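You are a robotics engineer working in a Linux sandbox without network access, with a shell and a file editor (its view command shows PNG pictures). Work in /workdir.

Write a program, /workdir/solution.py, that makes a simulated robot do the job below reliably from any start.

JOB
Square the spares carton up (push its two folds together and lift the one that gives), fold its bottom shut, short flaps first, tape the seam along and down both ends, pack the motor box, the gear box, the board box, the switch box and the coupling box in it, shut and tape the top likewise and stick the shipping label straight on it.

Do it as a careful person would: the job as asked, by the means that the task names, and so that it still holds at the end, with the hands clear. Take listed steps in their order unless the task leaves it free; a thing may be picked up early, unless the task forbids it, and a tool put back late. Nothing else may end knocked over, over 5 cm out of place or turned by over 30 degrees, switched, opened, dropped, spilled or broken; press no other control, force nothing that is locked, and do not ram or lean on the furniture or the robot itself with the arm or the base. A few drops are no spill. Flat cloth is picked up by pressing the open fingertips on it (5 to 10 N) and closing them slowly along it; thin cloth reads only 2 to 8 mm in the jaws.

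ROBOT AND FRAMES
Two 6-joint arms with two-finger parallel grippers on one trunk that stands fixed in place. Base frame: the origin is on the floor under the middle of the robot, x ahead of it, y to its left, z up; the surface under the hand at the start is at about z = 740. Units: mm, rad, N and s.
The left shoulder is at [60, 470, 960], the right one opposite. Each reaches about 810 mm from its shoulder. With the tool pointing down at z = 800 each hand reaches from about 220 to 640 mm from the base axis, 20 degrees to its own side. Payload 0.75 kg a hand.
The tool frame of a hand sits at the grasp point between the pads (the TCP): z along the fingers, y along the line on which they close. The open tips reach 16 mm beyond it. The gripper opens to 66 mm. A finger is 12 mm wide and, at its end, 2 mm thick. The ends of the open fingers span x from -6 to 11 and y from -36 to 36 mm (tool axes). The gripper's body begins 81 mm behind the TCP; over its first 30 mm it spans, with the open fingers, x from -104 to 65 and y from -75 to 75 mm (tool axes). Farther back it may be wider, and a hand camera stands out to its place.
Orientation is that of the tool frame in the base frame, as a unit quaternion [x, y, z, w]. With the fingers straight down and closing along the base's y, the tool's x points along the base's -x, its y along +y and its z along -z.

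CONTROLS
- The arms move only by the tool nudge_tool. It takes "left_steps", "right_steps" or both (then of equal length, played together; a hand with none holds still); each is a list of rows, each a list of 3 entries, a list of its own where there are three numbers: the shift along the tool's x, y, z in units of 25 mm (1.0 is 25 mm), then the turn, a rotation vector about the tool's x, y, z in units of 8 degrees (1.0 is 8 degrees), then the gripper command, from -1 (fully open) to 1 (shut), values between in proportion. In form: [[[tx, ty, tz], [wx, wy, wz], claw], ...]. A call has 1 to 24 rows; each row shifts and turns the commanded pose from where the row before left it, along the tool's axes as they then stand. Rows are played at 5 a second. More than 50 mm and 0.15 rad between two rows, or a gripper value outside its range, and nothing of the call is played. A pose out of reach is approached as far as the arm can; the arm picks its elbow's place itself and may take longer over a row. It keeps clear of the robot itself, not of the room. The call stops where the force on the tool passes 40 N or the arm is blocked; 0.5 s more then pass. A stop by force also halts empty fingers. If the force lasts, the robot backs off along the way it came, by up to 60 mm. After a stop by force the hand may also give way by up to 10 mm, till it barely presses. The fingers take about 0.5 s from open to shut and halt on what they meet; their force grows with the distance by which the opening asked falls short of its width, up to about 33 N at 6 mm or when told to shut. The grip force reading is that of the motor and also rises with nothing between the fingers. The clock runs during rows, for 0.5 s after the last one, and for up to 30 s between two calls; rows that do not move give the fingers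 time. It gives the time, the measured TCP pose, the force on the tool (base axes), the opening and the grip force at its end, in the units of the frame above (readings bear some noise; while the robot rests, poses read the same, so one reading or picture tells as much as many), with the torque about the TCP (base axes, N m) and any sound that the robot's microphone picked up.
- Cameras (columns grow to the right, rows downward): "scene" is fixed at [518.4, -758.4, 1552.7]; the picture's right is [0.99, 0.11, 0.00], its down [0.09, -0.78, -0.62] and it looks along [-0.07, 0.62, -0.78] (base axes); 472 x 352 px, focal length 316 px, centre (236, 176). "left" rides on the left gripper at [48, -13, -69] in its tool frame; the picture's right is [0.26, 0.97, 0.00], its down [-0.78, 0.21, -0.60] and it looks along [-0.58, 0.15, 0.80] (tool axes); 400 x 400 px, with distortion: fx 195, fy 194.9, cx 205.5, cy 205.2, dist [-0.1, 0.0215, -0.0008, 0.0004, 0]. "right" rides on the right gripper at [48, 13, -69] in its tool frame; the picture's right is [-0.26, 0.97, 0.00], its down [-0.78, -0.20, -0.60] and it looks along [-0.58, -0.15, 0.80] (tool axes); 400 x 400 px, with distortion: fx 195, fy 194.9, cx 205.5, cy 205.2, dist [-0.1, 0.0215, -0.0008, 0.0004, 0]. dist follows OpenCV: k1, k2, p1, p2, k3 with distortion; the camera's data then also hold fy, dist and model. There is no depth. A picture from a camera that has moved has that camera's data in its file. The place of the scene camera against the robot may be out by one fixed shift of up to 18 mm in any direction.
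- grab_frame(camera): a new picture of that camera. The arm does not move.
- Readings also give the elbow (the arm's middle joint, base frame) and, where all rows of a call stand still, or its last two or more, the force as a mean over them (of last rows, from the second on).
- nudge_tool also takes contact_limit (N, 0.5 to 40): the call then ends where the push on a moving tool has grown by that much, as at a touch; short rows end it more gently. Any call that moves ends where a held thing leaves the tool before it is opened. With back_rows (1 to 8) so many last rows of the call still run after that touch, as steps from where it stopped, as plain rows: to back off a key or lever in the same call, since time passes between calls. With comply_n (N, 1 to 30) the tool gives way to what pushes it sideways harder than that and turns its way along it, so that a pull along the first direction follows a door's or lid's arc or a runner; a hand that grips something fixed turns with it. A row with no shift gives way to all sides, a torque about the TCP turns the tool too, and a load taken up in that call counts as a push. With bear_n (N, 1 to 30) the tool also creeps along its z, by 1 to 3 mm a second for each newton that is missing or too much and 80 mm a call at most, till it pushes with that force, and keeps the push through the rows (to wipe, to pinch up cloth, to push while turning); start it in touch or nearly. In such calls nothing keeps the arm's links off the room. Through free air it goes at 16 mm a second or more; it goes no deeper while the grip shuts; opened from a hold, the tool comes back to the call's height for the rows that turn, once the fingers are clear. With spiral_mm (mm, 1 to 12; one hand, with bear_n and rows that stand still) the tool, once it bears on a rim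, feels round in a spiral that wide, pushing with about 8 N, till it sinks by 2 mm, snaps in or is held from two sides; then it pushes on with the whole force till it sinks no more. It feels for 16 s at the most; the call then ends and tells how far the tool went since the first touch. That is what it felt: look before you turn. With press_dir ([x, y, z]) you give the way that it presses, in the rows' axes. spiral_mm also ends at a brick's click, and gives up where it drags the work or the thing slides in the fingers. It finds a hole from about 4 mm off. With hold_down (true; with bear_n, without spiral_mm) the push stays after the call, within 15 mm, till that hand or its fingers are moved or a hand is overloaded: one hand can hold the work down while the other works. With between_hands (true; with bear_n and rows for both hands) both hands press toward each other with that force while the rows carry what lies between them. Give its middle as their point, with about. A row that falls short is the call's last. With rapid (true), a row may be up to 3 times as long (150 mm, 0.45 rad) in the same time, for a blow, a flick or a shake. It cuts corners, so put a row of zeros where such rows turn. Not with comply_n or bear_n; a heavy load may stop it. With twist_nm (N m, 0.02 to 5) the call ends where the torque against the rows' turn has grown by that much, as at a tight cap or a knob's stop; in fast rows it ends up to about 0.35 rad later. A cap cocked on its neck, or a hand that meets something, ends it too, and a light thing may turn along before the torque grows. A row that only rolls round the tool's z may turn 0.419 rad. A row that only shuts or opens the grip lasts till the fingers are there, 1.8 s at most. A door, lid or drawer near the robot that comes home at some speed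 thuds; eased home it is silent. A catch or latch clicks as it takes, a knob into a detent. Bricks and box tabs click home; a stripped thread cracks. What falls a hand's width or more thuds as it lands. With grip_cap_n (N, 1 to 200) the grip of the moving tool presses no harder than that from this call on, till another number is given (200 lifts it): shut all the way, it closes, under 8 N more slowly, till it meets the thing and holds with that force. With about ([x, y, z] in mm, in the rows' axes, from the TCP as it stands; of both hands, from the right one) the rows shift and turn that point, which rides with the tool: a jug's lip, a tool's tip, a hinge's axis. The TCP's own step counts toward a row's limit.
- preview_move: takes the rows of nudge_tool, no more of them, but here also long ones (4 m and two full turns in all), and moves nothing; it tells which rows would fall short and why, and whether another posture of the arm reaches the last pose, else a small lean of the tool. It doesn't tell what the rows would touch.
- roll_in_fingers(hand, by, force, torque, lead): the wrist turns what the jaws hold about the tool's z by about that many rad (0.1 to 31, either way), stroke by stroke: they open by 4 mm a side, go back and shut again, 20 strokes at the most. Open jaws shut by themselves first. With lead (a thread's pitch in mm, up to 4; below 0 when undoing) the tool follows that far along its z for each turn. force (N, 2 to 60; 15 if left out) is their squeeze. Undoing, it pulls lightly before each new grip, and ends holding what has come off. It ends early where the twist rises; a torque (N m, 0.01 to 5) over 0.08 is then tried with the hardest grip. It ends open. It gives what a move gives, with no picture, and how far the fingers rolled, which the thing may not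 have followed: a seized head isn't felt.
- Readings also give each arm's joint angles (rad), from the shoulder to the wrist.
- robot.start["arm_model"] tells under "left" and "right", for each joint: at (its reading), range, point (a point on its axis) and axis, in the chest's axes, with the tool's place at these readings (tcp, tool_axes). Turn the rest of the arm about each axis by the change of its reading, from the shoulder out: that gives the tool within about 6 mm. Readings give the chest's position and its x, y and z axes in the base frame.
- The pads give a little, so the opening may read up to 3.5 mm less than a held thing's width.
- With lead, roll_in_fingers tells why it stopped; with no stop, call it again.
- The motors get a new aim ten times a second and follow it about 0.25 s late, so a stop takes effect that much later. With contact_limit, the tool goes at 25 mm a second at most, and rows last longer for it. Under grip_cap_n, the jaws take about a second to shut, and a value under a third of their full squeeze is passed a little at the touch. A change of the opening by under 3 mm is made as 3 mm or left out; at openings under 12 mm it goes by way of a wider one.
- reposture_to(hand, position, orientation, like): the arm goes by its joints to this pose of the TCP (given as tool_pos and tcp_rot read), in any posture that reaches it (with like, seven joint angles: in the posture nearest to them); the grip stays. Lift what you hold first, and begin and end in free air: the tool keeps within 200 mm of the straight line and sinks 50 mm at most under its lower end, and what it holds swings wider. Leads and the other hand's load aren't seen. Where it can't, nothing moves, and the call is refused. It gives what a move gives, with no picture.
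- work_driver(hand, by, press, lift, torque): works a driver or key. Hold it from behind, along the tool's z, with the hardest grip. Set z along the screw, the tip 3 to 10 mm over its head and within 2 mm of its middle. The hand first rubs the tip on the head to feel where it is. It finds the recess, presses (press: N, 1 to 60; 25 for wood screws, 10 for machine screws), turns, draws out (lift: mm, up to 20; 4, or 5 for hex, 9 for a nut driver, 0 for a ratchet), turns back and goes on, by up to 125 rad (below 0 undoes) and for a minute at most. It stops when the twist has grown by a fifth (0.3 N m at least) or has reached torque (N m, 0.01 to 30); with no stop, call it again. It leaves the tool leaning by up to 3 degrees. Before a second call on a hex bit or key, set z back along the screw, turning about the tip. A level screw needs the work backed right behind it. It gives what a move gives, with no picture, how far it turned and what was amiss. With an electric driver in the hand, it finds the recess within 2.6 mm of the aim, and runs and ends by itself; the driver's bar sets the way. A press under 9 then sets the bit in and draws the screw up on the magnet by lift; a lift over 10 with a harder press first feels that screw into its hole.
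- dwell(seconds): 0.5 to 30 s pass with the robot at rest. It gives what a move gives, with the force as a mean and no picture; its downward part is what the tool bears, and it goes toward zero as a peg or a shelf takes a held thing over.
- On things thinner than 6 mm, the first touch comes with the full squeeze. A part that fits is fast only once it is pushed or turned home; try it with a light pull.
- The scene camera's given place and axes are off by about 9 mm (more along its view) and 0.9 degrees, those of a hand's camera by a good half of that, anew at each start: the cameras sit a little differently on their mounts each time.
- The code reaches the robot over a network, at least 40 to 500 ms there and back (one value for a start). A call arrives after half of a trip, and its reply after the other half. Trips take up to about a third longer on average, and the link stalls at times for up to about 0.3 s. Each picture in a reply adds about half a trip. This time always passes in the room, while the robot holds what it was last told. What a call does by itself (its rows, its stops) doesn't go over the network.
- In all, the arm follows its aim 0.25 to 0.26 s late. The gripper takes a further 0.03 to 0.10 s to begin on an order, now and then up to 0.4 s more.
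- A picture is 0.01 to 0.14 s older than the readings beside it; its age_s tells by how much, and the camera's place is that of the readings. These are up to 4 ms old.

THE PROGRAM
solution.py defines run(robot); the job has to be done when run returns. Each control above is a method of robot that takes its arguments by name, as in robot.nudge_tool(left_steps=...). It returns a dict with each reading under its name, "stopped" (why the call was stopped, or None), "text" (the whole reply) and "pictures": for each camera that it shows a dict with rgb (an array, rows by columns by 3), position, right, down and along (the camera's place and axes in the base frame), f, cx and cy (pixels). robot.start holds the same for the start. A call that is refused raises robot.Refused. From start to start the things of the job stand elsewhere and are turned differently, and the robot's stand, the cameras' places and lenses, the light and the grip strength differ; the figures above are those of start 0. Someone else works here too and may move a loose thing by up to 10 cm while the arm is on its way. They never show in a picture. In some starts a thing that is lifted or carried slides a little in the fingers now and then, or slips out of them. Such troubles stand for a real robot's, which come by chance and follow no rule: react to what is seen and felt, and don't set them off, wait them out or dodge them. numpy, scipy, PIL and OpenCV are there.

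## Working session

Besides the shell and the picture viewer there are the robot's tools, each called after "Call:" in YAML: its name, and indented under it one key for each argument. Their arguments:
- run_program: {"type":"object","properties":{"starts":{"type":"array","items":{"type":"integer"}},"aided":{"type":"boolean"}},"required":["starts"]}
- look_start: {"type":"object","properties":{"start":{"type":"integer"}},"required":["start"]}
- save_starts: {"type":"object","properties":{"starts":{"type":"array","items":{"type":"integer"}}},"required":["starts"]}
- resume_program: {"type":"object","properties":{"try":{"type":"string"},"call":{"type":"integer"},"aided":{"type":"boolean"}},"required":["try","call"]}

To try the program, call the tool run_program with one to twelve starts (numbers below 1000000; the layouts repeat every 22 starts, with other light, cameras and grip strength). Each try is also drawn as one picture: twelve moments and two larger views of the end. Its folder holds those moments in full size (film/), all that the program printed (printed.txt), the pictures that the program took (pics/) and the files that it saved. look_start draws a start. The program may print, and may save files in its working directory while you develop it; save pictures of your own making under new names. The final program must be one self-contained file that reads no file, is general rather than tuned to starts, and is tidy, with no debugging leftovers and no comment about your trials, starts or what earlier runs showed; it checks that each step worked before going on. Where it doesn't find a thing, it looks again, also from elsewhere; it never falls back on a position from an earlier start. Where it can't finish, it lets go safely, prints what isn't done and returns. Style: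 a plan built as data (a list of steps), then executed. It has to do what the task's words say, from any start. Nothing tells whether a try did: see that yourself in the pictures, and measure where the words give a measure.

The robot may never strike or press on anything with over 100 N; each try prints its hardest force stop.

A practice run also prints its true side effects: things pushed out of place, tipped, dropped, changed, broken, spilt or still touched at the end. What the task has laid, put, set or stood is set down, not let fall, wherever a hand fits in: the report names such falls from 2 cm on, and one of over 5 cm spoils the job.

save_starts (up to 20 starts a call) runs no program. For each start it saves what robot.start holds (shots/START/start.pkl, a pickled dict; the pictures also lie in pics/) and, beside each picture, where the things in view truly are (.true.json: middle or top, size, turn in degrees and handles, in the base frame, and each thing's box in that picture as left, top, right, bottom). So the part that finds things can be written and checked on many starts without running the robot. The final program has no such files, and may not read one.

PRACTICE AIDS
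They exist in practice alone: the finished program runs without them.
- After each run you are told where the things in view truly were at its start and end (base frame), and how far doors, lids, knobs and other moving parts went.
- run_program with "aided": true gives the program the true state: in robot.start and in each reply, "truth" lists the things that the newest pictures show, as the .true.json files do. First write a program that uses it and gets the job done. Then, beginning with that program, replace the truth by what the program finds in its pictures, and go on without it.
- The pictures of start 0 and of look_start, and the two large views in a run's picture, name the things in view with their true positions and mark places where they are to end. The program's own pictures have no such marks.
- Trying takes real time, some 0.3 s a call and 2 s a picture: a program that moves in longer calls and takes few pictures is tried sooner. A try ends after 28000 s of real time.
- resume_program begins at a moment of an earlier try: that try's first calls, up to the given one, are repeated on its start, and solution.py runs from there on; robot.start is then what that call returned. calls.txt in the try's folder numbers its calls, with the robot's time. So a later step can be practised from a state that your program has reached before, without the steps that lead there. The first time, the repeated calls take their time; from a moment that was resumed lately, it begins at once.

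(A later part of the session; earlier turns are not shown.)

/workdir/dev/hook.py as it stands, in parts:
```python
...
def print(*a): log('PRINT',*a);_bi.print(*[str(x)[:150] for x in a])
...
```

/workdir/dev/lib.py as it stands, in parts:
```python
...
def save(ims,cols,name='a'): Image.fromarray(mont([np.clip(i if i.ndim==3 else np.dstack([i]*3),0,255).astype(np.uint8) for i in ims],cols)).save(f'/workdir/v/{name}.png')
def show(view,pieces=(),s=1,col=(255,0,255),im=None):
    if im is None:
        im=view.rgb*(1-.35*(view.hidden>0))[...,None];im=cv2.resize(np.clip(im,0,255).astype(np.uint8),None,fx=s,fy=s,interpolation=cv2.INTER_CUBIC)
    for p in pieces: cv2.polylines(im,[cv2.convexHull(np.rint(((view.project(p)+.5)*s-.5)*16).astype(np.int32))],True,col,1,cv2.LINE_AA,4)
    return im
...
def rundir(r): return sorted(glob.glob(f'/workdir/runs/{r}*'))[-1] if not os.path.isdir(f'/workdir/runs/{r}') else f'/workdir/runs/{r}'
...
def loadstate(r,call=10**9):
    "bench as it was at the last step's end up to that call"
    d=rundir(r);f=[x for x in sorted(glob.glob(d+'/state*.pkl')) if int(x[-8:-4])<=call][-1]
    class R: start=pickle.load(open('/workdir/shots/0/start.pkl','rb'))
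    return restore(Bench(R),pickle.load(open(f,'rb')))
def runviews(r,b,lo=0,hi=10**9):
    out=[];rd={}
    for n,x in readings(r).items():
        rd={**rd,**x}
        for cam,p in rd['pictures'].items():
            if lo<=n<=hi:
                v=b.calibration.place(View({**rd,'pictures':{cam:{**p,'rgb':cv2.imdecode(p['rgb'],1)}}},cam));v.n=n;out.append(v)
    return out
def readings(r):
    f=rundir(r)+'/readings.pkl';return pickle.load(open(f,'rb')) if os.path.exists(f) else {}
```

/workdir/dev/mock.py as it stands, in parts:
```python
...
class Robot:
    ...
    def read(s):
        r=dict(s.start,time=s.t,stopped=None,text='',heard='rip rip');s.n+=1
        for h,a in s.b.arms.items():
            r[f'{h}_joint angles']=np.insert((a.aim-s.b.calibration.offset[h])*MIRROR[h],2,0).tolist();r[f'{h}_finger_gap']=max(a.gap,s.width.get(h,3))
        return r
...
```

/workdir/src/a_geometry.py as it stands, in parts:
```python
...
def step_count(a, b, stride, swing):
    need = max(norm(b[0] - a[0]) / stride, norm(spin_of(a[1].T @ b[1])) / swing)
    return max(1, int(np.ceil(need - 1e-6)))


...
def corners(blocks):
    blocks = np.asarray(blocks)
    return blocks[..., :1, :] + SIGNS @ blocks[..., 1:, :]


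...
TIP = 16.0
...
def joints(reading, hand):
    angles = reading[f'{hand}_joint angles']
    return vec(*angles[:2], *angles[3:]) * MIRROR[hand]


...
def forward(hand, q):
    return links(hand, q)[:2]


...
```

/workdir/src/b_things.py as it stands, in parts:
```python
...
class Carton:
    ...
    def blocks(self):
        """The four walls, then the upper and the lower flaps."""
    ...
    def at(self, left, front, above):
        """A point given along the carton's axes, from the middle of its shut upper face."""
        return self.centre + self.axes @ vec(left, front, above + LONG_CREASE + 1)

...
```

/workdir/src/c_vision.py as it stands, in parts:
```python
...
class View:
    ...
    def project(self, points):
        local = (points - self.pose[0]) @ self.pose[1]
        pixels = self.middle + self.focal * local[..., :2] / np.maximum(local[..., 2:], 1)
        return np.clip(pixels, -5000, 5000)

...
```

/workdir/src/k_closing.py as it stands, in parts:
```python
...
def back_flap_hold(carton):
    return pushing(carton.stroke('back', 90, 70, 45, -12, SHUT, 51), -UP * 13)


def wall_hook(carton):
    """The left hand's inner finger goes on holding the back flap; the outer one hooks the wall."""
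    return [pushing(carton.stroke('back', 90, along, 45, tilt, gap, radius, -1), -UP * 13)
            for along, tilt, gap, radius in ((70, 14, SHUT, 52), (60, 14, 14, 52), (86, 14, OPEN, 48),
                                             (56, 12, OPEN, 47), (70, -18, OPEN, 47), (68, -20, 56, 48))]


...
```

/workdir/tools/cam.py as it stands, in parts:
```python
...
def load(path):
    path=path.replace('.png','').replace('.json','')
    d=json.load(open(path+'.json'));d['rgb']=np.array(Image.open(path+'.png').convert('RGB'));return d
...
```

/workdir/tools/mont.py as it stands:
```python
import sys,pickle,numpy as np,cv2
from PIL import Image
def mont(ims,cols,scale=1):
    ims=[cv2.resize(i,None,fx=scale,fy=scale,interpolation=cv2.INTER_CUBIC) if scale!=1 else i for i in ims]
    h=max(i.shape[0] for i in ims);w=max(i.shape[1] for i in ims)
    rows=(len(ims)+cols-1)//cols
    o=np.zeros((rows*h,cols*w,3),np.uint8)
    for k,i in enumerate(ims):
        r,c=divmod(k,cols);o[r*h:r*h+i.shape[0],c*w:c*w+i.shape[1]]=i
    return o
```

```bash
cd /workdir; cat > /tmp/t1.py <<'E'
exec(open('/workdir/dev/lib.py').read())
for run,call in (('114_start58',575),('114_start64',285)):
    b=loadstate(run,call)
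    c=b.carton
    hook=wall_hook(c)
    pts=[hook[-1]]+hook[::-1]+[back_flap_hold(c)]
    n=np.cumsum([step_count(a,bb,8,0.07) for a,bb in zip(pts,pts[1:])]);print(n)
    for p in pts: print(c.axes.T@(p[0]-c.centre), c.axes.T@p[1][:,2], c.axes.T@p[1][:,1],p[2])
    mv=pickle.load(open(rundir(run)+'/moves.pkl','rb'))
    print(type(mv), len(mv))
    k=[m for m in (mv if isinstance(mv,list) else mv.values())][-12:]
    for m in k[:1]: print(m if not isinstance(m,dict) else m.keys())
E
python /tmp/t1.py; sed -n 1,200p dev/hook.py | grep -n "moves\|MOVES" 
```

```text
[ 1  2 10 14 19 21 28]
[ 73.4 -71.2  59.1] [-0.7  0.2 -0.7] [-0.  -0.9 -0.3] 56
[ 73.4 -71.2  59.1] [-0.7  0.2 -0.7] [-0.  -0.9 -0.3] 56
[ 75.4 -76.7  58.6] [-0.7  0.2 -0.7] [ 0.  -1.  -0.3] 66.0
[ 61.4 -68.7  76.2] [-0.7 -0.1 -0.7] [ 0.  -1.   0.2] 66.0
[ 91.4 -66.9  77.2] [-0.7 -0.2 -0.7] [-0.  -1.   0.2] 66.0
[ 65.4 -37.6  70.9] [-0.7 -0.2 -0.7] [-0.  -1.   0.2] 14
[ 75.4 -30.8  69.2] [-0.7 -0.2 -0.7] [-0.  -1.   0.2] 0.0
[ 75.4 -39.6  69.3] [-0.7  0.1 -0.7] [-0.  -1.  -0.2] 0.0
<class 'list'> 503
dict_keys(['n', 'hand', 'control', 'where', 'cmds', 'before', 'offset', 'aim', 'gap', 'sense', 'bias', 'friction', 'command', 'command_known', 'force', 'mass', 'middle', 'contact', 'after', 'felt'])
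[ 1  2 10 14 19 21 28]
[ 73.4 -71.2  59.1] [-0.7  0.2 -0.7] [-0.  -0.9 -0.3] 56
[ 73.4 -71.2  59.1] [-0.7  0.2 -0.7] [-0.  -0.9 -0.3] 56
[ 75.4 -76.7  58.6] [-0.7  0.2 -0.7] [-0.  -1.  -0.3] 66.0
[ 61.4 -68.7  76.2] [-0.7 -0.1 -0.7] [-0.  -1.   0.2] 66.0
[ 91.4 -66.9  77.2] [-0.7 -0.2 -0.7] [ 0.  -1.   0.2] 66.0
[ 65.4 -37.6  70.9] [-0.7 -0.2 -0.7] [ 0.  -1.   0.2] 14
[ 75.4 -30.8  69.2] [-0.7 -0.2 -0.7] [ 0.  -1.   0.2] 0.0
[ 75.4 -39.6  69.3] [-0.7  0.1 -0.7] [ 0.  -1.  -0.2] 0.0
<class 'list'> 254
dict_keys(['n', 'hand', 'control', 'where', 'cmds', 'before', 'offset', 'aim', 'gap', 'sense', 'bias', 'friction', 'command', 'command_known', 'force', 'mass', 'middle', 'contact', 'after', 'felt'])
3:_LOG=[];_N=[0];_B=[None];SNAP=set();START=-1;_TRUTH={};_RD={};_CMD={'left':[],'right':[]};_MOVES=[]
49:    for h in hands: _MOVES.append(dict(rec[h],after=joints(s.reading,h),felt=s.reading[h+'_contact_force']))
104:        open('log.txt','w').write('\n'.join(_LOG)+'\n');_pickle.dump(_RD,open('readings.pkl','wb'));_pickle.dump(_MOVES,open('moves.pkl','wb'))
```

```bash
cd /workdir; cat runs/114_start56/printed.txt | cut -c1-250; grep -n "STOP" runs/114_start56/log.txt | cut -c1-200; n=$(grep -n "return_gun" runs/114_start56/log.txt | grep STOP | head -1 | cut -d: -f1); sed -n "$((n-14)),$((n+14))p" runs/114_start56/log.txt | cut -c1-200; cat src/l_taping.py
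```

```text
trouble in "put the tape gun back": stopped in row 6 (left hand): the force on the tool passed its limit at 40 N (the readings are from after the stop
trouble in "lay the label on": no hand can take the label to the carton
trouble in "lay the label on": no hand can take the label to the carton
trouble in "lay the label on": no hand can take the label to the carton
not done: lay the label on; press the label down
477:#552 STOP ['fold_back_flap:2305'] stopped in row 24 (left hand): the held thing left the tool; the commanded pose  [-0.1  4.   2.5]
612:#672 STOP ['travel:1302', 'rest:1373', 'return_gun:2584'] stopped in row 6 (left hand): the force on the tool passed its limit at 40 N (th [-5.1  1.4 -1.5]
   >> heard: rip t 1182.4
#663 t1182 lead:2509 | r lag(-3,2,6) r1 g23.2 F(2,-4,0) est(4,-4,-3) rd22
   >> heard: rip t 1184.7
#664 t1185 lead:2509 | r lag(-3,-1,8) r1 g23.5 F(2,-4,0) est(4,-3,-3) rd8
#665 t1186 lead:2509 | r lag(0,1,3) r0 g23.5 F(0,0,0) est(0,0,-1) rd14
   >> heard: snap t 1191.5
#666 t1192 cut_tape:2559 | r lag(0,1,0) r0 g23.0 F(0,0,0) est(0,1,-1) rd11
#667 t1193 cut_tape:2559 | r lag(1,2,2) r0 g23.0 F(0,0,0) est(0,1,1) rd13
#668 t1194 cut_tape:2560 | l lag(-5,3,-22) r2 g0.0 F(0,0,0) est(0,0,5) rd12
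   cpu 0 site [ 427.4 -222.9  119.6]
MARK 668
   RIPS 3 aside -18.0 grip [-53.8  -0.3  -6.1  33.1   4.9]
    snap 669:  [488, -172, 805] y-59.0 t91; backT 90; backW 91; frontB 90; frontT 90; leftB 90; leftT 90; rightB 90; rightT 90; rightW 89
== put the tape gun back () call 669 t1194
#672 STOP ['travel:1302', 'rest:1373', 'return_gun:2584'] stopped in row 6 (left hand): the force on the tool passed its limit at 40 N (th [-5.1  1.4 -1.5]
PRINT trouble in "put the tape gun back": stopped in row 6 (left hand): the force on the tool passed its limit at 40 N (the readings are from after the stop); the commanded pose is now the measured on
#679 t1214 lay_gun_down:2571 | r lag(2,-2,5) r0 g21.9 F(0,0,0) est(0,0,-1) rd3
#680 t1215 settle:1223 lay_gun_down:2572 | r lag(0,1,-1) r0 g21.9 F(0,0,0) est(0,0,-1) rd3
#681 t1216 settle:1223 lay_gun_down:2572 | r lag(-1,1,-3) r1 g21.9 F(0,0,0) est(1,0,0) rd11
#682 t1217 settle:1223 lay_gun_down:2572 | r lag(1,-1,1) r0 g21.9 F(0,0,0) est(0,0,-1) rd10
#683 t1221 lay_gun_down:2573 | r lag(-5,-2,-3) r1 g21.9 F(0,0,-4) est(3,0,-4) rd21
#684 t1222 lay_gun_down:2575 | r lag(-4,0,-1) r1 g21.9 F(0,0,0) est(3,-1,-2) rd14
#685 t1224 grip:1211 lay_gun_down:2576 | r lag(-4,0,-2) r0 g53.8 F(0,0,0) est(3,-1,-2) rd1
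#686 t1226 lay_gun_down:2578 | r lag(0,2,-2) r0 g53.8 F(0,0,0) est(-1,1,0) rd10
   cpu 0 site [ 427.4 -222.9  119.6]
MARK 687
    snap 688:  [506, -47, 792] y-78.0 t90
== check the tape on the top () call 688 t1226
  #689 see [ 422.4 -226.1  121.8   90. ] -> [426.8 -65.7 103.1  89.9] front [342.1 -85.4 791.5] | truth  [506, -47, 792] y-78.0 t90


# ------------------------------------------------------------ steps: taping

GUN_MASS, GUN_HANDLE_WIDTH, GUN_GAP = 0.33, 22.0, 54.0
GUN_TAKEN, GUN_CARRIED = vec(-47, 0, -9, 35, 0), vec(-49, 0, -9.5, 50, 0)
HOVER = 14.0


@dataclass
class Stretch:
    """A part of the tape's way: the stations in the air before it, and those on the card.

    A station is the roller's middle along the seam and above it, and the gun's slope.
    The roller may be off the card's plane by leeway; the tape is heard to rip as it sticks.
    """
    approach: list
    stations: list
    normal: tuple = (0, 0, 1)
    force: float = 6.0
    leeway: float = 4.0
    rips: int = 2


FAR_END = Stretch([(-170, 62, 70), (-160, -10, 84)], [(-136, -46, 86), (-136, -4, 86)],
                  (-1, 0, 0), 6.0, 14)
SEAM = [Stretch([(-150, 30, 80)], [(-112, 12, 76), (-50, 12, 76)]),
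        Stretch([], [(-56, 12, 76), (10, 12, 74)]),
        Stretch([], [(4, 12, 74), (70, 12, 72)]),
        Stretch([], [(64, 12, 72), (116, 12, 70)])]
NEAR_END = Stretch([(150, 22, 44), (154, -6, 24)], [(136, -16, 20), (136, -46, 20)],
                   (1, 0, 0), 4.5, 10)
CUT = [(152, 10, 36), (110, 70, 52), (50, 80, 58)]
STRETCHES = [FAR_END, *SEAM, NEAR_END]
TAPING = [station for part in STRETCHES for station in part.approach + part.stations] + CUT


def tool_on_gun(grip):
    """The tool's pose in the gun's frame; grip is its place on the handle, its lean and its skew."""
    lean, skew = grip[3:]
    axes = yawed(skew) @ axes_zy(vec(sin(lean), 0, -cos(lean)), vec(0, -1, 0))
    return grip[:3] + vec(0, HANDLE[0, 1], 0), axes


def gun_way(carton, grip, stations, shift=(0, 0, 0), steeper=0, swing=0):
    """Waypoints that lead the gun's roller through the stations, shifted along the carton's axes."""
    (left, front, _), way = yawed(carton.yaw + swing).T, []
    for along, above, slope in np.reshape(stations, (-1, 3)) + (0, 0, steeper):
        axes = np.column_stack([-left * cos(slope) - UP * sin(slope),
                                UP * cos(slope) - left * sin(slope), front])
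        pose = carton.at(*vec(along, 0, above) + shift) - axes @ ROLLER, axes
        way.append(compose(pose, tool_on_gun(grip)) + (SHUT,))
    return way


def hold_gun(arm, grip):
    origin, axes = invert(tool_on_gun(grip))
    balls = np.column_stack([origin + GUN_BALLS[:, :3] @ axes.T, GUN_BALLS[:, 3]])
    arm.hold(balls, GUN_MASS, origin + axes @ ROLL, origin + axes @ ROLLER)


def edge_hold(carton):
    """The left hand's waypoints to hold the carton down beside the gun's way."""
    toward = heading(carton.yaw + 150, 32)
    axes = axes_zx(toward, cross(toward, UP))
    point = touching(carton.at(84, -68, 0), UP, axes, SHUT)
    return [shifted(point, UP * 35), pushing(point, -UP * 7)]


def on_lying_gun(place, grip, gap, rise):
    """Waypoints from above the lying gun down to a grip on it."""
    point = compose(gun_lying(*place), tool_on_gun(grip)) + (gap,)
    return [shifted(point, UP * rise), point]


def see_lying_gun(bench):
    """Find the gun anew with the right hand's camera; gives by how much it is off."""
    before, views = bench.gun, [bench.look('right')]
    bench.put_gun(before)
    match = locate(lambda v: gun_red_parts(gun_lying(*v)), before, (6, 6, 3),
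                   [Sight.of(views[0], 'red')])
    place = match.values if match.good(0.6, 40) else None
    for height, reach in (260, 200), (380, 900):
        if place is None:
            views += [bench.peek(vec(*before[:2], TABLE), height, 'right'), bench.look('scene')]
            place = find_gun(views, cells_near(bench.things['gun'], reach))
    if place is None:
        raise Failed('the tape gun is not to be seen')
    place[2] = before[2] + (place[2] - before[2] + 180) % 360 - 180
    bench.put_gun(place)
    return norm((place - before) * (1, 1, 2)) + 100 * (len(views) > 1)


def see_held_gun(bench):
    """Find how the gun sits in the fingers."""
    if abs(bench.gap('right') + 1 - GUN_HANDLE_WIDTH) > 5:
        raise Slipped('the tape gun is gone from the fingers')
    view, tool = bench.look('right'), bench.pose('right')
    view.hidden = view.border
    for spread in vec(4, 2, 3, 4, 2), vec(15, 3, 6, 10, 3):
        match = locate(lambda grip: gun_red_parts(compose(tool, invert(tool_on_gun(grip)))),
                       bench.gun_grip, spread, [Sight.of(view, 'red')])
        if match.good(0.45, 90):
            bench.gun_grip = match.values
            break
    hold_gun(bench.arms['right'], bench.gun_grip)


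def take_gun(bench):
    """Grip the handle from the side; the gun then droops till its handle rests against the hand."""
    if bench.arms['right'].mass:
        return
    if not bench.things['gun']:
        see_lying_gun(bench)
    last_seen = bench.gun
    for _ in range(3):
        bench.enter('right', on_lying_gun(bench.gun, GUN_TAKEN, GUN_GAP, 90), UPRIGHT)
        if see_lying_gun(bench) < 25:
            break
    if norm((bench.gun - last_seen) * (1, 1, 2)) > 30:
        bench.gun_home = bench.gun_home + bench.gun - last_seen
    bench.move('right', on_lying_gun(bench.gun, GUN_TAKEN, GUN_GAP, 40), 10)
    bench.settle('right')
    bench.grip('right', SHUT)
    if abs(bench.gap('right') + 1 - GUN_HANDLE_WIDTH) > 4.5:
        raise Failed('the fingers did not close on the gun\'s handle')
    bench.gun_grip, bench.gun_aside, bench.things['gun'] = GUN_CARRIED, 0.0, []
    bench.move('right', [pushing(on_lying_gun(bench.gun, GUN_TAKEN, SHUT, 40)[0], UP * 3)], 5)
    hold_gun(bench.arms['right'], GUN_CARRIED)
    bench.move('right', on_lying_gun(bench.gun, GUN_CARRIED, SHUT, 110)[:1], 10, 0.06)
    see_held_gun(bench)
    if norm(bench.gun_grip[:3] - GUN_CARRIED[:3]) > 12:
        lay_gun_down(bench)
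        raise Failed('the gun sat badly in the fingers')


def reachable_gun_way(bench, stations, shift=(0, 0, 0)):
    """The gun's way through the stations, steeper and swung round where the arm is too short."""
    for steeper, swing in (0, 0), (3, 0), (6, 1), (9, 2), (9, 4), (12, 6), (15, 8):
        way = gun_way(bench.carton, bench.gun_grip, stations, shift, steeper, swing)
        if not way or bench.path_through('right', way, UPRIGHT)[1] > 4:
            break
    return way


def roll_tape(bench, stretch):
    """Press the roller on and roll it along; where no tape is heard, try beside that line.

    A roller that seems too deep is on the card all the same if the gun pries the fingers apart.
    """
    carton, normal, before = bench.carton, vec(*stretch.normal), bench.heard.count('rip')

    def lead(stations, aside, height, stride, force=0.0):
        way = reachable_gun_way(bench, stations, vec(0, bench.gun_aside + aside, 0) + normal * height)
        bench.move('right', [pushing(point, carton.axes @ normal * -force) for point in way],
                   stride, 0.06)

    height, first, last = 0.0, stretch.stations[:1], stretch.stations[-1:]
    lead(stretch.approach, 0, 0, 14)
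    for aside in (0, -9, 9, -18, 18):
        see_held_gun(bench)
        lead(first, aside, height + HOVER, 14)
        bench.settle('right')
        unloaded = bench.gap('right')
        for _ in range(4):
            lead(first, aside, height, 4, stretch.force)
            error = bench.lag('right') @ carton.axes @ normal
            pried = bench.gap('right') > unloaded + 0.35
            if abs(error) < stretch.leeway or (error < 0 and pried):
                break
            height += error
            if abs(height) > 28:
                raise Failed('the roller does not meet the carton where it should')
        lead(stretch.stations[1:], aside, height, 4, stretch.force)
        caught = bench.lag('right')[2] > 15
        lead(last, aside, height + HOVER, 6)
        if not caught and bench.heard.count('rip') - before >= stretch.rips:
            bench.gun_aside += aside
            return
    raise Failed('the tape does not stick')


def bring_gun(bench):
    take_gun(bench)
    bench.enter('right', reachable_gun_way(bench, FAR_END.approach), UPRIGHT)


def tape_seam(bench):
    """Once the tape holds the flaps, the left hand moves out of the gun's way."""
    roll_tape(bench, SEAM[0])
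    bench.shift('left', UP * 25, 8)
    way = edge_hold(bench.carton)
    bench.move('left', way[:1], 20, 0.1)
    bench.move('left', way[1:], 8)
    for stretch in SEAM[1:]:
        roll_tape(bench, stretch)


def tape_near_end(bench):
    roll_tape(bench, NEAR_END)
    cut_tape(bench)


def cut_tape(bench):
    bench.move('right', reachable_gun_way(bench, CUT), 12, 0.06)
    bench.shift('left', UP * 40, 10)


def lay_gun_down(bench):
    """The gun lands on its nose and settles flat as the hand comes down."""
    arm = bench.arms['right']
    see_held_gun(bench)
    landing = vec(*bench.gun_grip[:3], GUN_TAKEN[3], bench.gun_grip[4])
    above, down = on_lying_gun(bench.gun_home, landing, SHUT, 70)
    bench.enter('right', on_lying_gun(bench.gun_home, bench.gun_grip, SHUT, 100)[:1] + [above, down],
                UPRIGHT)
    bench.move('right', [above], 10, 0.06)
    bench.settle('right')
    bench.move('right', [pushing(down, -UP * 4)], 5)
    arm.hold(NOTHING)
    bench.move('right', [down], 4)
    bench.grip('right', GUN_GAP)
    bench.put_gun(bench.gun_home)
    bench.move('right', on_lying_gun(bench.gun, GUN_TAKEN, GUN_GAP, 90)[:1], 15)
    see_lying_gun(bench)


def return_gun(bench):
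    """Lay the gun down where it was found; if it has ended up off that place, take it once more."""
    bench.rest('left')
    for _ in range(3):
        (lay_gun_down if bench.arms['right'].mass else see_lying_gun)(bench)
        off = bench.gun - bench.gun_home
        if norm(off[:2]) < 36 and cos(off[2]) > cos(22):
            return
        take_gun(bench)
    raise Failed('the tape gun does not stay in its place')


def tape_shown(view, carton, stretch):
    """At each station: 1 if the seam is orange or gleams, -1 if it is like the card, 0 if hidden."""
    normal, shown = vec(*stretch.normal), []
    if (view.pose[0] - carton.at(*vec(LENGTH / 2, 0, 0) * normal)) @ carton.axes @ normal < 40:
        return np.zeros(3)
    for along, above, _ in np.linspace(*stretch.stations, 3):
        point = vec(along, 0, above) - 12 * normal
        point = np.clip(point, (-124, 0, -40), (124, 0, -10)) if normal[0] else point * (0.95, 0, 0)
        pixels = view.project(np.array([carton.at(*point + (0, aside, 0))
                                        for aside in (-8, 8, -52, 52)]))
        orange, gleam = (view.sample(image, pixels) @ (0.5, 0.5, -0.5, -0.5)
                         for image in (view.red - view.blue, np.log(view.light)))
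        in_sight = not view.sample(view.hidden, pixels, 1).any()
        shown.append(in_sight * (1 if max(orange, gleam, orange + gleam) > 0.11 else -1))
    return vec(*shown)


def bare_stretches(bench):
    """Look at the carton from beyond either end; gives the stretches where tape is missing."""
    carton, views, votes = bench.carton, [bench.look('scene')], []

    def nudge(values):
        return replace(carton, centre=carton.centre + values[:3], axes=yawed(carton.yaw + values[3]))

    for hand, sign in zip(HANDS, (1, -1)):
        end = carton.at(sign * LENGTH / 2, 0, 0)
        toward = unit(sign * carton.axes[:, 0] + unit((SHOULDER[hand] - end) * (1, 1, 0)))
        views.append(bench.peek(end, 130, hand, toward, 200))
        bench.rest(hand)
    for view in views:
        match = locate(lambda v: corners(nudge(v).blocks()), np.zeros(4), (7, 7, 5, 2),
                       [bench.sight_of(view, 'carton', 'brown')])
        votes.append([tape_shown(bench.calibration.place(view), nudge(match.values), stretch)
                      for stretch in STRETCHES])
    bare = (np.max(votes, axis=0) < 1) & (np.min(votes, axis=0) < 0)
    return list(itertools.compress(STRETCHES, bare.any(1)))


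def mend_tape(bench):
    """Where a part of the tape is missing, a second strip is run over the first."""
    see_standing(bench)
    bare = bare_stretches(bench)
    if bare:
        way = edge_hold(bench.carton)
        bench.enter('left', way)
        bench.move('left', way[1:], 8)
        bring_gun(bench)
        for stretch in STRETCHES:
            roll_tape(bench, replace(stretch, rips=int(stretch in bare)))
        cut_tape(bench)
        return_gun(bench)
        raise Failed('a second strip of tape was needed')
```

```bash
cd /workdir; sed -n "505,600p" runs/114_start56/log.txt | cut -c1-190; ls runs/114_start56 runs/114_start56/film; ls runs/114_start56/pics | tail -50 | tr '\n' ' '
```

```text
#579 t1057 fold_front_flap:2349 | r lag(-3,6,1) r1 g0.0 F(0,0,-5) est(-2,-5,-4) rd13
#580 t1060 fold_front_flap:2350 | l lag(-6,-3,-1) r1 g60.5 F(0,0,-15) est(3,-4,-15) rd31
#581 t1061 fold_front_flap:2351 | r lag(0,1,-1) r0 g0.0 F(0,0,0) est(0,-1,1) rd5
#582 t1062 fold_front_flap:2352 | r lag(1,1,1) r0 g0.0 F(0,0,0) est(0,0,1) rd6
  #583 see [ 421.9 -225.5  122.2   90. ] -> [ 422.4 -226.1  121.8   90. ] front [ 348.5 -271.9  791.5] | truth  [490, -180, 792] y-59.0 t90; backB 90; backT 90; backW 91; frontB 90; frontT 9
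   cpu 0 site [ 427.4 -222.9  119.6]
MARK 583
    snap 584:  [490, -180, 792] y-59.0 t90; backB 90; backT 90; backW 91; frontB 90; frontT 90; leftB 90; leftT 90; leftW 89; rightB 90; rightT 90; rightW 89
== take the tape gun () call 584 t1062
#587 t1070 take_gun:2476 | r lag(-1,-1,1) r0 g53.8 F(0,0,0) est(3,-1,-1) rd9
#588 t1071 settle:1223 take_gun:2477 | r lag(-1,-2,0) r0 g53.8 F(0,0,0) est(1,0,-1) rd5
#589 t1072 settle:1223 take_gun:2477 | r lag(1,-2,1) r0 g53.8 F(0,0,0) est(2,-1,-2) rd6
#590 t1073 settle:1223 take_gun:2477 | r lag(0,2,-1) r0 g53.8 F(0,0,0) est(0,0,-1) rd3
#591 t1074 grip:1211 take_gun:2478 | r lag(0,2,-1) r0 g21.9 F(0,0,0) est(-1,0,-1) rd4
#592 t1076 take_gun:2482 | r lag(0,2,-3) r0 g21.9 F(0,0,3) est(0,0,4) rd15
#593 t1079 take_gun:2484 | r lag(1,2,-1) r0 g21.9 F(0,0,0) est(1,0,0) rd15
   cpu 0 site [ 427.4 -222.9  119.6]
MARK 596
    snap 597:  [490, -180, 792] y-59.0 t90; backT 90; backW 91; frontB 90; frontT 90; leftB 90; leftT 90; rightB 90; rightT 90; rightW 89
== tape the top (Stretch(approach=[(-170, 62, 70), (-160, -10, 84)], stations=[(-136, -46, 86), (-136, -4, 86)], normal=(-1, 0, 0), force=6.0, leeway=14, rips=2),) call 597 t1087
#598 t1089 lead:2509 | r lag(3,-1,3) r1 g21.9 F(0,0,0) est(-1,0,0) rd2
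#600 t1091 lead:2509 | r lag(3,0,3) r0 g21.9 F(0,0,0) est(1,1,-1) rd2
#601 t1092 settle:1223 roll_tape:2517 | r lag(-1,-1,-2) r0 g21.9 F(0,0,0) est(0,0,0) rd1
#602 t1093 settle:1223 roll_tape:2517 | r lag(0,1,-2) r1 g21.9 F(0,0,0) est(-1,0,1) rd8
#603 t1094 settle:1223 roll_tape:2517 | r lag(-2,1,-2) r0 g21.9 F(0,0,0) est(-1,0,1) rd8
#604 t1096 lead:2509 | r lag(-12,12,-1) r3 g23.0 F(-3,5,0) est(0,4,-1) rd16
#605 t1098 lead:2509 | r lag(-13,13,-4) r4 g23.2 F(-3,5,0) est(-1,3,1) rd13
#606 t1100 lead:2509 | r lag(-3,1,-1) r1 g21.9 F(0,0,0) est(0,0,0) rd12
#608 t1102 lead:2509 | r lag(-3,-2,0) r0 g21.9 F(0,0,0) est(1,1,-2) rd2
#609 t1103 settle:1223 roll_tape:2517 | r lag(0,0,-2) r0 g21.9 F(0,0,0) est(0,1,0) rd10
#610 t1104 settle:1223 roll_tape:2517 | r lag(0,-1,-2) r1 g21.9 F(0,0,0) est(0,1,0) rd10
#611 t1105 settle:1223 roll_tape:2517 | r lag(0,4,0) r1 g21.9 F(0,0,0) est(0,0,1) rd10
   >> heard: rip, snap, rip t 1106.5
#612 t1106 lead:2509 | r lag(-9,17,0) r3 g23.0 F(-3,5,0) est(-1,4,-1) rd15
   >> heard: snap, rip, rip t 1109.4
#613 t1109 lead:2509 | r lag(-11,16,-2) r4 g23.0 F(-3,5,0) est(-1,3,1) rd13
#614 t1111 lead:2509 | r lag(0,4,3) r1 g21.9 F(0,0,0) est(0,0,0) rd12
   cpu 0 site [ 427.4 -222.9  119.6]
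MARK 614
   RIPS 4 aside -9.0 grip [-47.1   0.3 -13.9  48.2  -0.9]
    snap 615:  [490, -180, 792] y-59.0 t90; backT 90; backW 91; frontB 90; frontT 90; leftB 90; leftT 90; rightB 90; rightT 90; rightW 89
== tape the top () call 615 t1111
#616 t1112 lead:2509 | r lag(0,4,-2) r1 g21.9 F(0,0,0) est(-1,0,2) rd10
#618 t1114 lead:2509 | r lag(-1,6,-3) r1 g21.9 F(0,0,0) est(-2,-1,3) rd12
#619 t1115 settle:1223 roll_tape:2517 | r lag(0,0,0) r0 g21.9 F(0,0,0) est(-1,0,2) rd11
   >> heard: rip t 1116.9
#620 t1117 lead:2509 | r lag(1,0,5) r0 g21.9 F(0,0,-6) est(1,1,-6) rd9
#621 t1118 lead:2509 | r lag(-3,-2,-1) r1 g21.9 F(0,0,-6) est(0,1,-4) rd4
   >> heard: rip, rip, rip t 1121.9
#622 t1122 lead:2509 | r lag(-1,-4,0) r1 g21.9 F(0,0,-6) est(-1,0,-4) rd5
#623 t1123 lead:2509 | r lag(0,0,0) r0 g21.9 F(0,0,0) est(-1,0,3) rd11
#624 t1125 tape_seam:2545 | l lag(-10,-4,-10) r1 g60.5 F(0,0,0) est(0,3,4) rd7
#625 t1128 tape_seam:2547 | l lag(-5,-1,-10) r1 g0.0 F(0,0,0) est(0,1,2) rd4
#626 t1130 tape_seam:2548 | l lag(-4,-1,0) r1 g0.0 F(0,0,-7) est(1,-1,-10) rd21
#628 t1131 lead:2509 | r lag(2,0,5) r0 g21.9 F(0,0,0) est(-1,0,1) rd10
#629 t1132 settle:1223 roll_tape:2517 | r lag(0,1,1) r0 g21.9 F(0,0,0) est(-1,0,1) rd3
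#630 t1133 settle:1223 roll_tape:2517 | r lag(-2,1,-1) r0 g21.9 F(0,0,0) est(0,0,1) rd3
#631 t1134 settle:1223 roll_tape:2517 | r lag(3,-2,1) r1 g21.9 F(0,0,0) est(-2,0,1) rd3
#632 t1136 lead:2509 | r lag(2,-2,1) r1 g21.9 F(0,0,-6) est(-1,0,-6) rd11
   >> heard: rip, rip, rip t 1140.5
#633 t1140 lead:2509 | r lag(4,-7,0) r1 g21.9 F(0,0,-6) est(-1,1,-5) rd8
#634 t1142 lead:2509 | r lag(-2,-2,-2) r1 g21.9 F(0,0,0) est(0,1,2) rd10
#636 t1143 lead:2509 | r lag(0,-1,-1) r0 g21.9 F(0,0,0) est(0,0,2) rd12
#637 t1145 lead:2509 | r lag(0,-2,1) r1 g21.9 F(0,0,-6) est(0,1,-6) rd10
   >> heard: rip, rip, rip t 1149.1
#638 t1149 lead:2509 | r lag(4,-6,1) r1 g21.9 F(0,0,-6) est(-1,1,-5) rd9
#639 t1150 lead:2509 | r lag(-1,-2,-3) r0 g21.9 F(0,0,0) est(0,0,2) rd9
#641 t1152 lead:2509 | r lag(-1,-2,-2) r1 g21.9 F(0,0,0) est(0,1,1) rd12
#642 t1153 settle:1223 roll_tape:2517 | r lag(1,0,1) r0 g21.9 F(0,0,0) est(0,1,1) rd8
#643 t1154 settle:1223 roll_tape:2517 | r lag(3,1,2) r1 g21.9 F(0,0,0) est(-1,0,1) rd3
#644 t1155 settle:1223 roll_tape:2517 | r lag(1,-2,2) r0 g21.9 F(0,0,0) est(0,0,1) rd8
#645 t1156 lead:2509 | r lag(1,-1,1) r1 g21.9 F(0,0,-6) est(-1,0,-6) rd10
   >> heard: rip, rip t 1160.2
#646 t1160 lead:2509 | r lag(5,-5,1) r1 g21.9 F(0,0,-6) est(-2,1,-4) rd9
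#647 t1162 lead:2509 | r lag(0,-3,-2) r1 g21.9 F(0,0,0) est(-1,1,2) rd10
   cpu 1 site [ 427.4 -222.9  119.6]
MARK 647
   RIPS 12 aside -9.0 grip [-52.2  -1.2 -12.   45.1  -1.9]
    snap 648:  [491, -181, 792] y-59.0 t90; backT 90; backW 91; frontB 90; frontT 90; leftB 90; leftT 90; rightB 90; rightT 90; rightW 89
== tape the top () call 648 t1162
#649 t1166 lead:2509 | r lag(0,0,4) r0 g21.9 F(0,0,0) est(0,0,0) rd18
#651 t1167 lead:2509 | r lag(0,0,5) r0 g21.9 F(0,0,0) est(0,1,-1) rd2
#652 t1168 settle:1223 roll_tape:2517 | r lag(2,1,2) r1 g21.9 F(0,0,0) est(-1,0,-1) rd2
#653 t1170 settle:1223 roll_tape:2517 | r lag(0,-1,-1) r0 g21.9 F(0,0,0) est(-1,0,-1) rd14
   >> heard: rip t 1171.0
#654 t1171 lead:2509 | r lag(3,-11,3) r2 g21.9 F(2,-4,0) est(1,-1,-1) rd22
#655 t1172 lead:2509 | r lag(-1,-7,2) r2 g22.3 F(2,-4,0) est(3,-3,-2) rd22
#656 t1175 lead:2509 | r lag(0,-12,3) r3 g22.5 F(2,-4,0) est(3,-2,-2) rd6
#657 t1176 lead:2509 | r lag(-2,-2,-2) r1 g22.5 F(0,0,0) est(0,0,-1) rd15
#659 t1178 lead:2509 | r lag(-3,-2,-5) r1 g22.5 F(0,0,0) est(1,0,-1) rd19
#660 t1179 settle:1223 roll_tape:2517 | r lag(2,-2,0) r1 g22.5 F(0,0,0) est(0,0,-1) rd13
#661 t1180 settle:1223 roll_tape:2517 | r lag(2,0,2) r0 g22.5 F(0,0,0) est(0,0,-1) rd10
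#662 t1181 settle:1223 roll_tape:2517 | r lag(1,1,1) r0 g22.5 F(0,0,0) est(-1,0,-1) rd9
   >> heard: rip t 1182.4
#663 t1182 lead:2509 | r lag(-3,2,6) r1 g23.2 F(2,-4,0) est(4,-4,-3) rd22
   >> heard: rip t 1184.7
runs/114_start56:
calls.txt
film
film.png
log.txt
moves.pkl
pics
printed.txt
readings.pkl
solution.py
state0032.pkl
state0046.pkl
state0144.pkl
state0181.pkl
state0197.pkl
state0221.pkl
state0226.pkl
state0244.pkl
state0265.pkl
state0276.pkl
state0286.pkl
state0317.pkl
state0336.pkl
state0348.pkl
state0362.pkl
state0363.pkl
state0391.pkl
state0404.pkl
state0431.pkl
state0455.pkl
state0477.pkl
state0502.pkl
state0526.pkl
state0541.pkl
state0549.pkl
state0561.pkl
state0583.pkl
state0596.pkl
state0614.pkl
state0647.pkl
state0668.pkl
state0687.pkl
state0697.pkl
state0721.pkl

runs/114_start56/film:
00_0s.png
01_362s.png
02_592s.png
03_708s.png
04_910s.png
05_1017s.png
06_1062s.png
07_1228s.png
08_1247s.png
09_1261s.png
10_1279s.png
11_1288s.png
704_scene.json 704_scene.png 710_right.json 710_right.png 722_right.json 722_right.png 723_scene.json 723_scene.png 724_scene.json 724_scene.png 725_scene.json 725_scene.png 727_left.json 727_left.png 731_right.json 731_right.png 733_scene.json 733_scene.png 734_scene.json 734_scene.png 735_scene.json 735_scene.png 737_right.json 737_right.png 738_scene.json 738_scene.png 740_right.json 740_right.png 741_scene.json 741_scene.png 743_scene.json 743_scene.png 745_right.json 745_right.png 746_scene.json 746_scene.png 748_scene.json 748_scene.png 749_scene.json 749_scene.png 751_right.json 751_right.png 752_scene.json 752_scene.png 754_right.json 754_right.png 755_scene.json 755_scene.png 757_scene.json 757_scene.png 
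```

```bash
cd /workdir; cat > /tmp/t2.py <<'E'
exec(open('/workdir/dev/lib.py').read())
b=loadstate('114_start56',669)
vs=runviews('114_start56',b,640,702)
print([(v.n,v.camera if hasattr(v,'camera') else '') for v in vs])
ims=[cv2.resize(np.clip(v.rgb,0,255).astype(np.uint8),(480,400)) for v in vs]
save(ims[:12],4)
E
python /tmp/t2.py; sed -n "612,660p" runs/114_start56/log.txt | cut -c1-260
```

```text
[(640, 'right'), (648, 'scene'), (650, 'right'), (658, 'right'), (669, 'scene'), (675, 'right'), (687, 'right'), (688, 'scene'), (689, 'scene'), (690, 'scene'), (692, 'left'), (696, 'right'), (698, 'scene'), (699, 'scene'), (700, 'scene'), (702, 'right')]
#672 STOP ['travel:1302', 'rest:1373', 'return_gun:2584'] stopped in row 6 (left hand): the force on the tool passed its limit at 40 N (th [-5.1  1.4 -1.5]
PRINT trouble in "put the tape gun back": stopped in row 6 (left hand): the force on the tool passed its limit at 40 N (the readings are from after the stop); the commanded pose is now the measured one
#679 t1214 lay_gun_down:2571 | r lag(2,-2,5) r0 g21.9 F(0,0,0) est(0,0,-1) rd3
#680 t1215 settle:1223 lay_gun_down:2572 | r lag(0,1,-1) r0 g21.9 F(0,0,0) est(0,0,-1) rd3
#681 t1216 settle:1223 lay_gun_down:2572 | r lag(-1,1,-3) r1 g21.9 F(0,0,0) est(1,0,0) rd11
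#682 t1217 settle:1223 lay_gun_down:2572 | r lag(1,-1,1) r0 g21.9 F(0,0,0) est(0,0,-1) rd10
#683 t1221 lay_gun_down:2573 | r lag(-5,-2,-3) r1 g21.9 F(0,0,-4) est(3,0,-4) rd21
#684 t1222 lay_gun_down:2575 | r lag(-4,0,-1) r1 g21.9 F(0,0,0) est(3,-1,-2) rd14
#685 t1224 grip:1211 lay_gun_down:2576 | r lag(-4,0,-2) r0 g53.8 F(0,0,0) est(3,-1,-2) rd1
#686 t1226 lay_gun_down:2578 | r lag(0,2,-2) r0 g53.8 F(0,0,0) est(-1,1,0) rd10
   cpu 0 site [ 427.4 -222.9  119.6]
MARK 687
    snap 688:  [506, -47, 792] y-78.0 t90
== check the tape on the top () call 688 t1226
  #689 see [ 422.4 -226.1  121.8   90. ] -> [426.8 -65.7 103.1  89.9] front [342.1 -85.4 791.5] | truth  [506, -47, 792] y-78.0 t90
   TAPEPIC 697 +++ +++ +++ +++ +++ ... | ... +++ +++ +++ +++ ... | +++ +++ +++ ++. ... ... |
   cpu 1 site [ 427.4 -222.9  119.6]
MARK 697
   RIPS 0 aside -18.0 grip [-51.7   0.5 -10.   36.6   6.4]
    snap 698: 
== lay the label on () call 698 t1245
  #703 see [426.8 -65.7 103.1  90. ] -> [425.5 -64.1 102.1  90. ] front [340.4 -82.2 791.5] | truth  [506, -47, 792] y-78.0 t90; backT 90; backW 91; frontT 90; leftT 90; leftW 89; rightT 90; rightW 89
   plan_label 14 None
   plan_label 3 None
   plan_label 0 None
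PRINT trouble in "lay the label on": no hand can take the label to the carton
  #708 see [425.5 -64.1 102.1  90. ] -> [425.  -65.6 101.7  90. ] front [339.8 -83.3 791.5] | truth  [506, -47, 792] y-78.0 t90
   plan_label 14 None
   plan_label 3 None
   plan_label 0 None
PRINT trouble in "lay the label on": no hand can take the label to the carton
  #717 see [425.  -65.6 101.7  90. ] -> [425.7 -64.9 102.   90.1] front [340.6 -83.  791.5] | truth  [506, -47, 792] y-78.0 t90; backT 90; backW 91; frontT 90; leftT 90; leftW 89; rightT 90; rightW 89
   plan_label 14 None
   plan_label 3 None
   plan_label 0 None
PRINT trouble in "lay the label on": no hand can take the label to the carton
   cpu 5 site [ 427.4 -222.9  119.6]
MARK 721
    snap 722:  [506, -47, 792] y-78.0 t90
PRINT not done: lay the label on; press the label down
```

View /workdir/v/a.png

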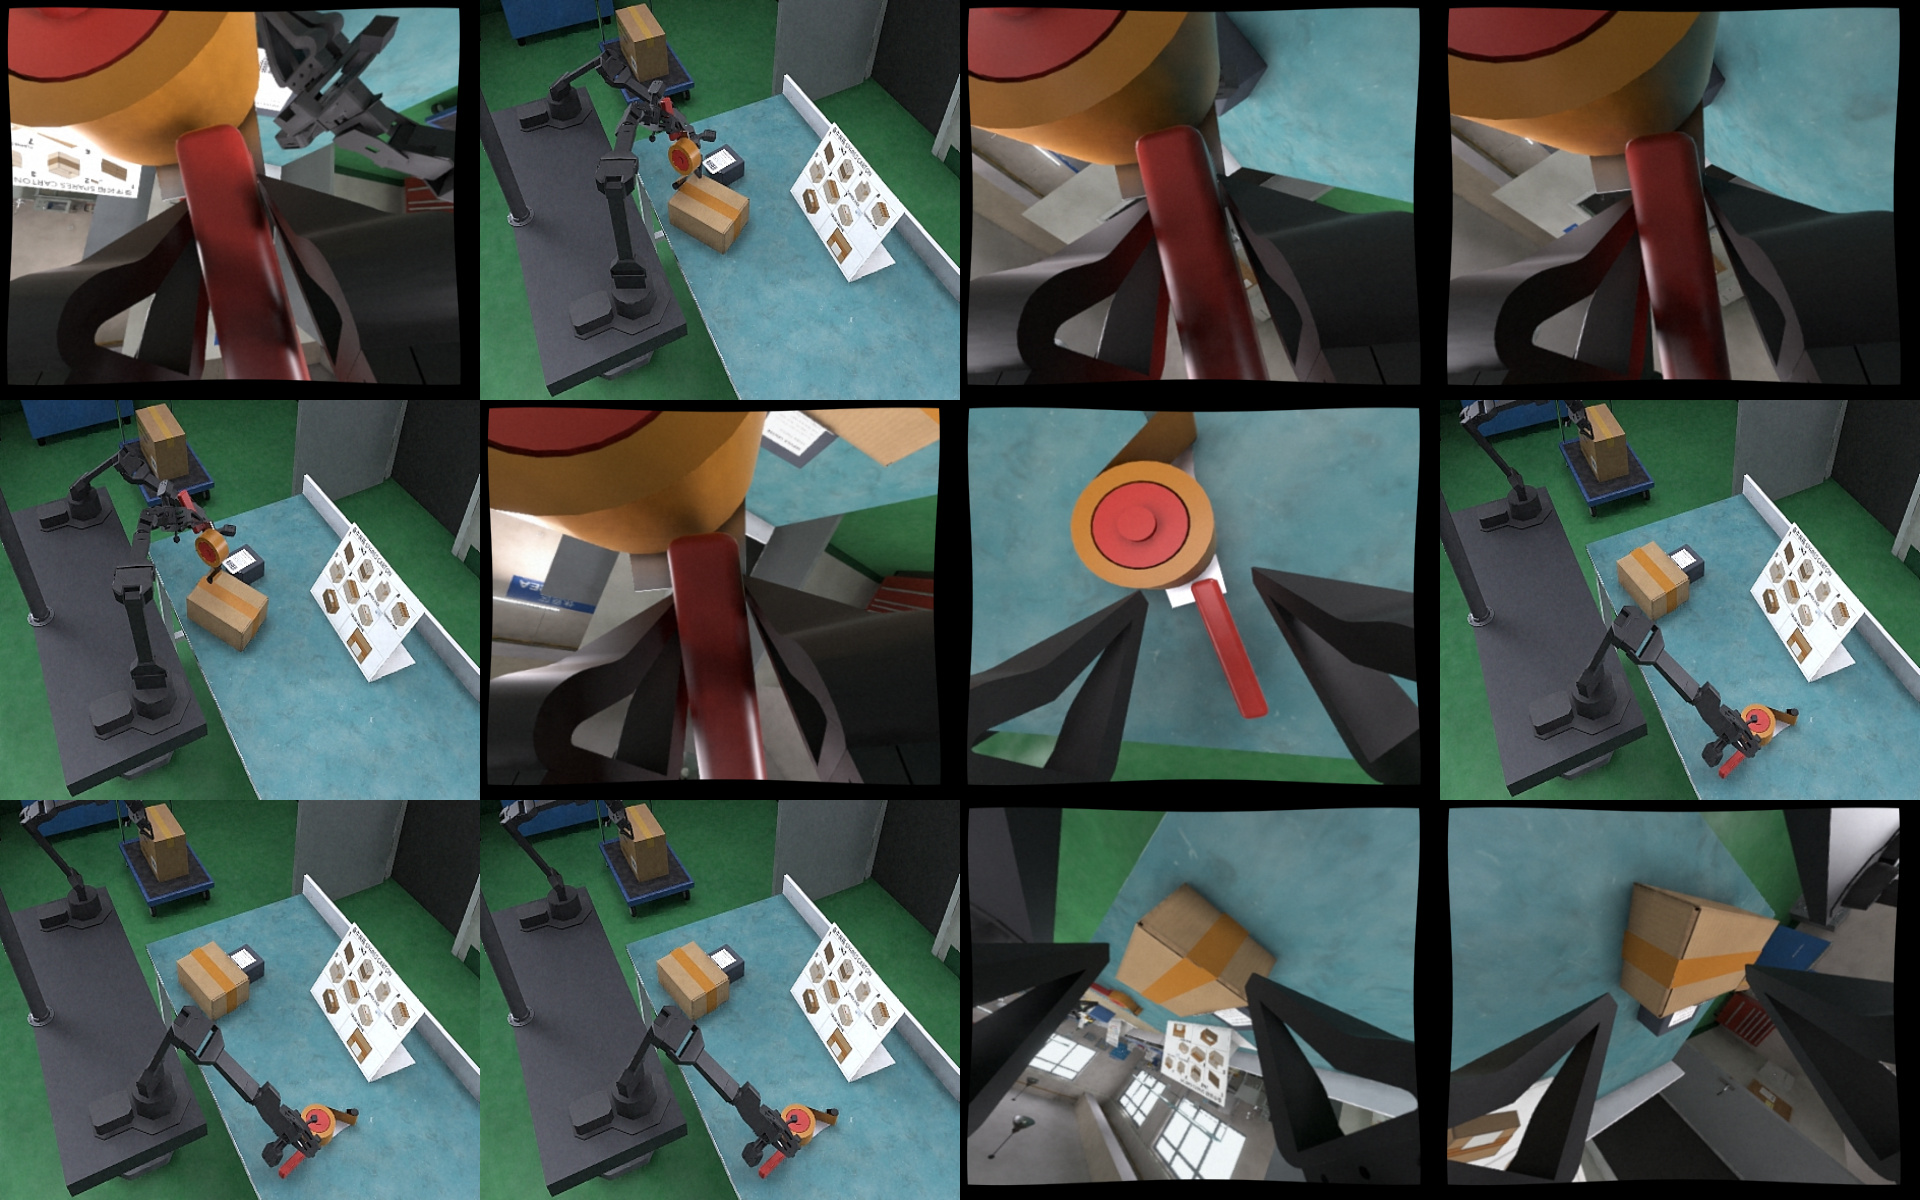

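```bash
cd /workdir; cat > /tmp/t2.py <<'E'
exec(open('/workdir/dev/lib.py').read())
b=loadstate('114_start56',669)
c=b.carton
vs=runviews('114_start56',b,614,669)
ims=[]
for v in vs:
    if v.n in (615,648,669):
        im=show(v,corners(c.blocks()),4)
        p=v.project(c.centre[None])[0]*4
        x,y=int(p[0]),int(p[1]); ims.append(im[max(y-450,0):y+200,x-330:x+330])
save(ims,3)
R=readings('114_start56')
for n in list(range(578,584))+list(range(620,630))+list(range(646,676)):
    if n in R and 'left_joint angles' in R[n]:
        p,a=forward('left',joints(R[n],'left')+b.calibration.offset['left'])
        tip=p+a[:,2]*TIP
        print(n,c.axes.T@(tip-c.at(0,0,0)),R[n]['left_finger_gap'],np.array(R[n]['left_contact_force']))
E
python /tmp/t2.py
```

```text
578 [ 67.4 -34.1   5.1] 0.0 [ 0.7 -1.8 20. ]
579 [ 67.7 -33.4   5. ] 0.0 [-0.3  0.5 20.3]
580 [65.9  6.2  6.6] 60.5 [-5.8 14.9 26.2]
581 [65.5  5.6  6.3] 60.5 [-5.3 16.2 27.3]
582 [65.5  5.6  6.3] 60.5 [-4.6 13.9 25.9]
620 [64.2  8.6  6.7] 60.5 [-0.6  1.4 27.2]
621 [64.2  8.6  6.7] 60.5 [-0.8  0.7 27.1]
622 [64.2  8.6  6.7] 60.5 [-0.1  0.9 26.7]
623 [64.2  8.6  6.7] 60.5 [-0.3  0.5 26.7]
624 [67.3  9.8 22.5] 60.5 [ 0.  -1.6 -6.4]
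625 [ 84.  -66.6  24.8] 0.0 [0.6 0.  3.6]
626 [ 83.2 -66.6   0.4] 0.0 [-5.1  7.3 19.4]
628 [ 83.1 -66.5   0.1] 0.0 [-3.5  5.7 19.4]
629 [ 83.1 -66.5   0.1] 0.0 [-4.7  5.6 18.4]
646 [ 82.6 -66.9  -0.3] 0.0 [-1.9  3.8 18. ]
647 [ 82.6 -66.9  -0.3] 0.0 [-2.3  4.9 18.8]
649 [ 82.6 -66.9  -0.3] 0.0 [-2.1  4.5 17.4]
651 [ 82.6 -66.9  -0.3] 0.0 [-2.9  4.5 18.5]
652 [ 82.6 -66.9  -0.3] 0.0 [-3.3  4.7 17.9]
653 [ 82.6 -66.9  -0.3] 0.0 [-2.9  3.7 17.4]
654 [ 82.6 -66.9  -0.3] 0.0 [-2.2  4.  17.7]
655 [ 82.6 -66.9  -0.3] 0.0 [-2.   2.9 18.5]
656 [ 82.6 -66.9  -0.3] 0.0 [-2.4  3.5 17.7]
657 [ 82.6 -66.9  -0.3] 0.0 [-3.2  3.1 17.8]
659 [ 82.6 -66.9  -0.3] 0.0 [-2.1  4.5 17.7]
660 [ 82.6 -66.9  -0.3] 0.0 [-3.7  3.7 17.6]
661 [ 82.6 -66.9  -0.3] 0.0 [-2.2  3.5 15.9]
662 [ 82.6 -66.9  -0.3] 0.0 [-2.1  3.5 17.3]
663 [ 82.3 -67.2  -0.3] 0.0 [-2.5  3.5 17.9]
664 [ 82.3 -67.2  -0.3] 0.0 [-1.9  3.5 16.9]
665 [ 82.3 -67.2  -0.3] 0.0 [-1.6  4.2 17.5]
666 [ 81.9 -67.3   0.5] 0.0 [-2.8  3.7 17.5]
667 [ 81.9 -67.3   0.5] 0.0 [-1.5  3.2 17.6]
668 [ 86.9 -68.4  18.5] 0.0 [  1.   -2.5 -11.4]
670 [ 85.  -69.2  27.6] 0.0 [  2.1  -2.4 -10.3]
671 [ 167.8 -136.5   74. ] 65.8 [-5.1  1.4 -1.5]
672 [ 165.4 -127.5   76.4] 65.8 [-4.5  5.  -1.6]
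673 [ 166.9 -133.6   76. ] 65.8 [ 1.3 -2.1  0.5]
674 [ 586.3 -317.   258.6] 65.8 [ 5.9 -1.5  4.2]
```

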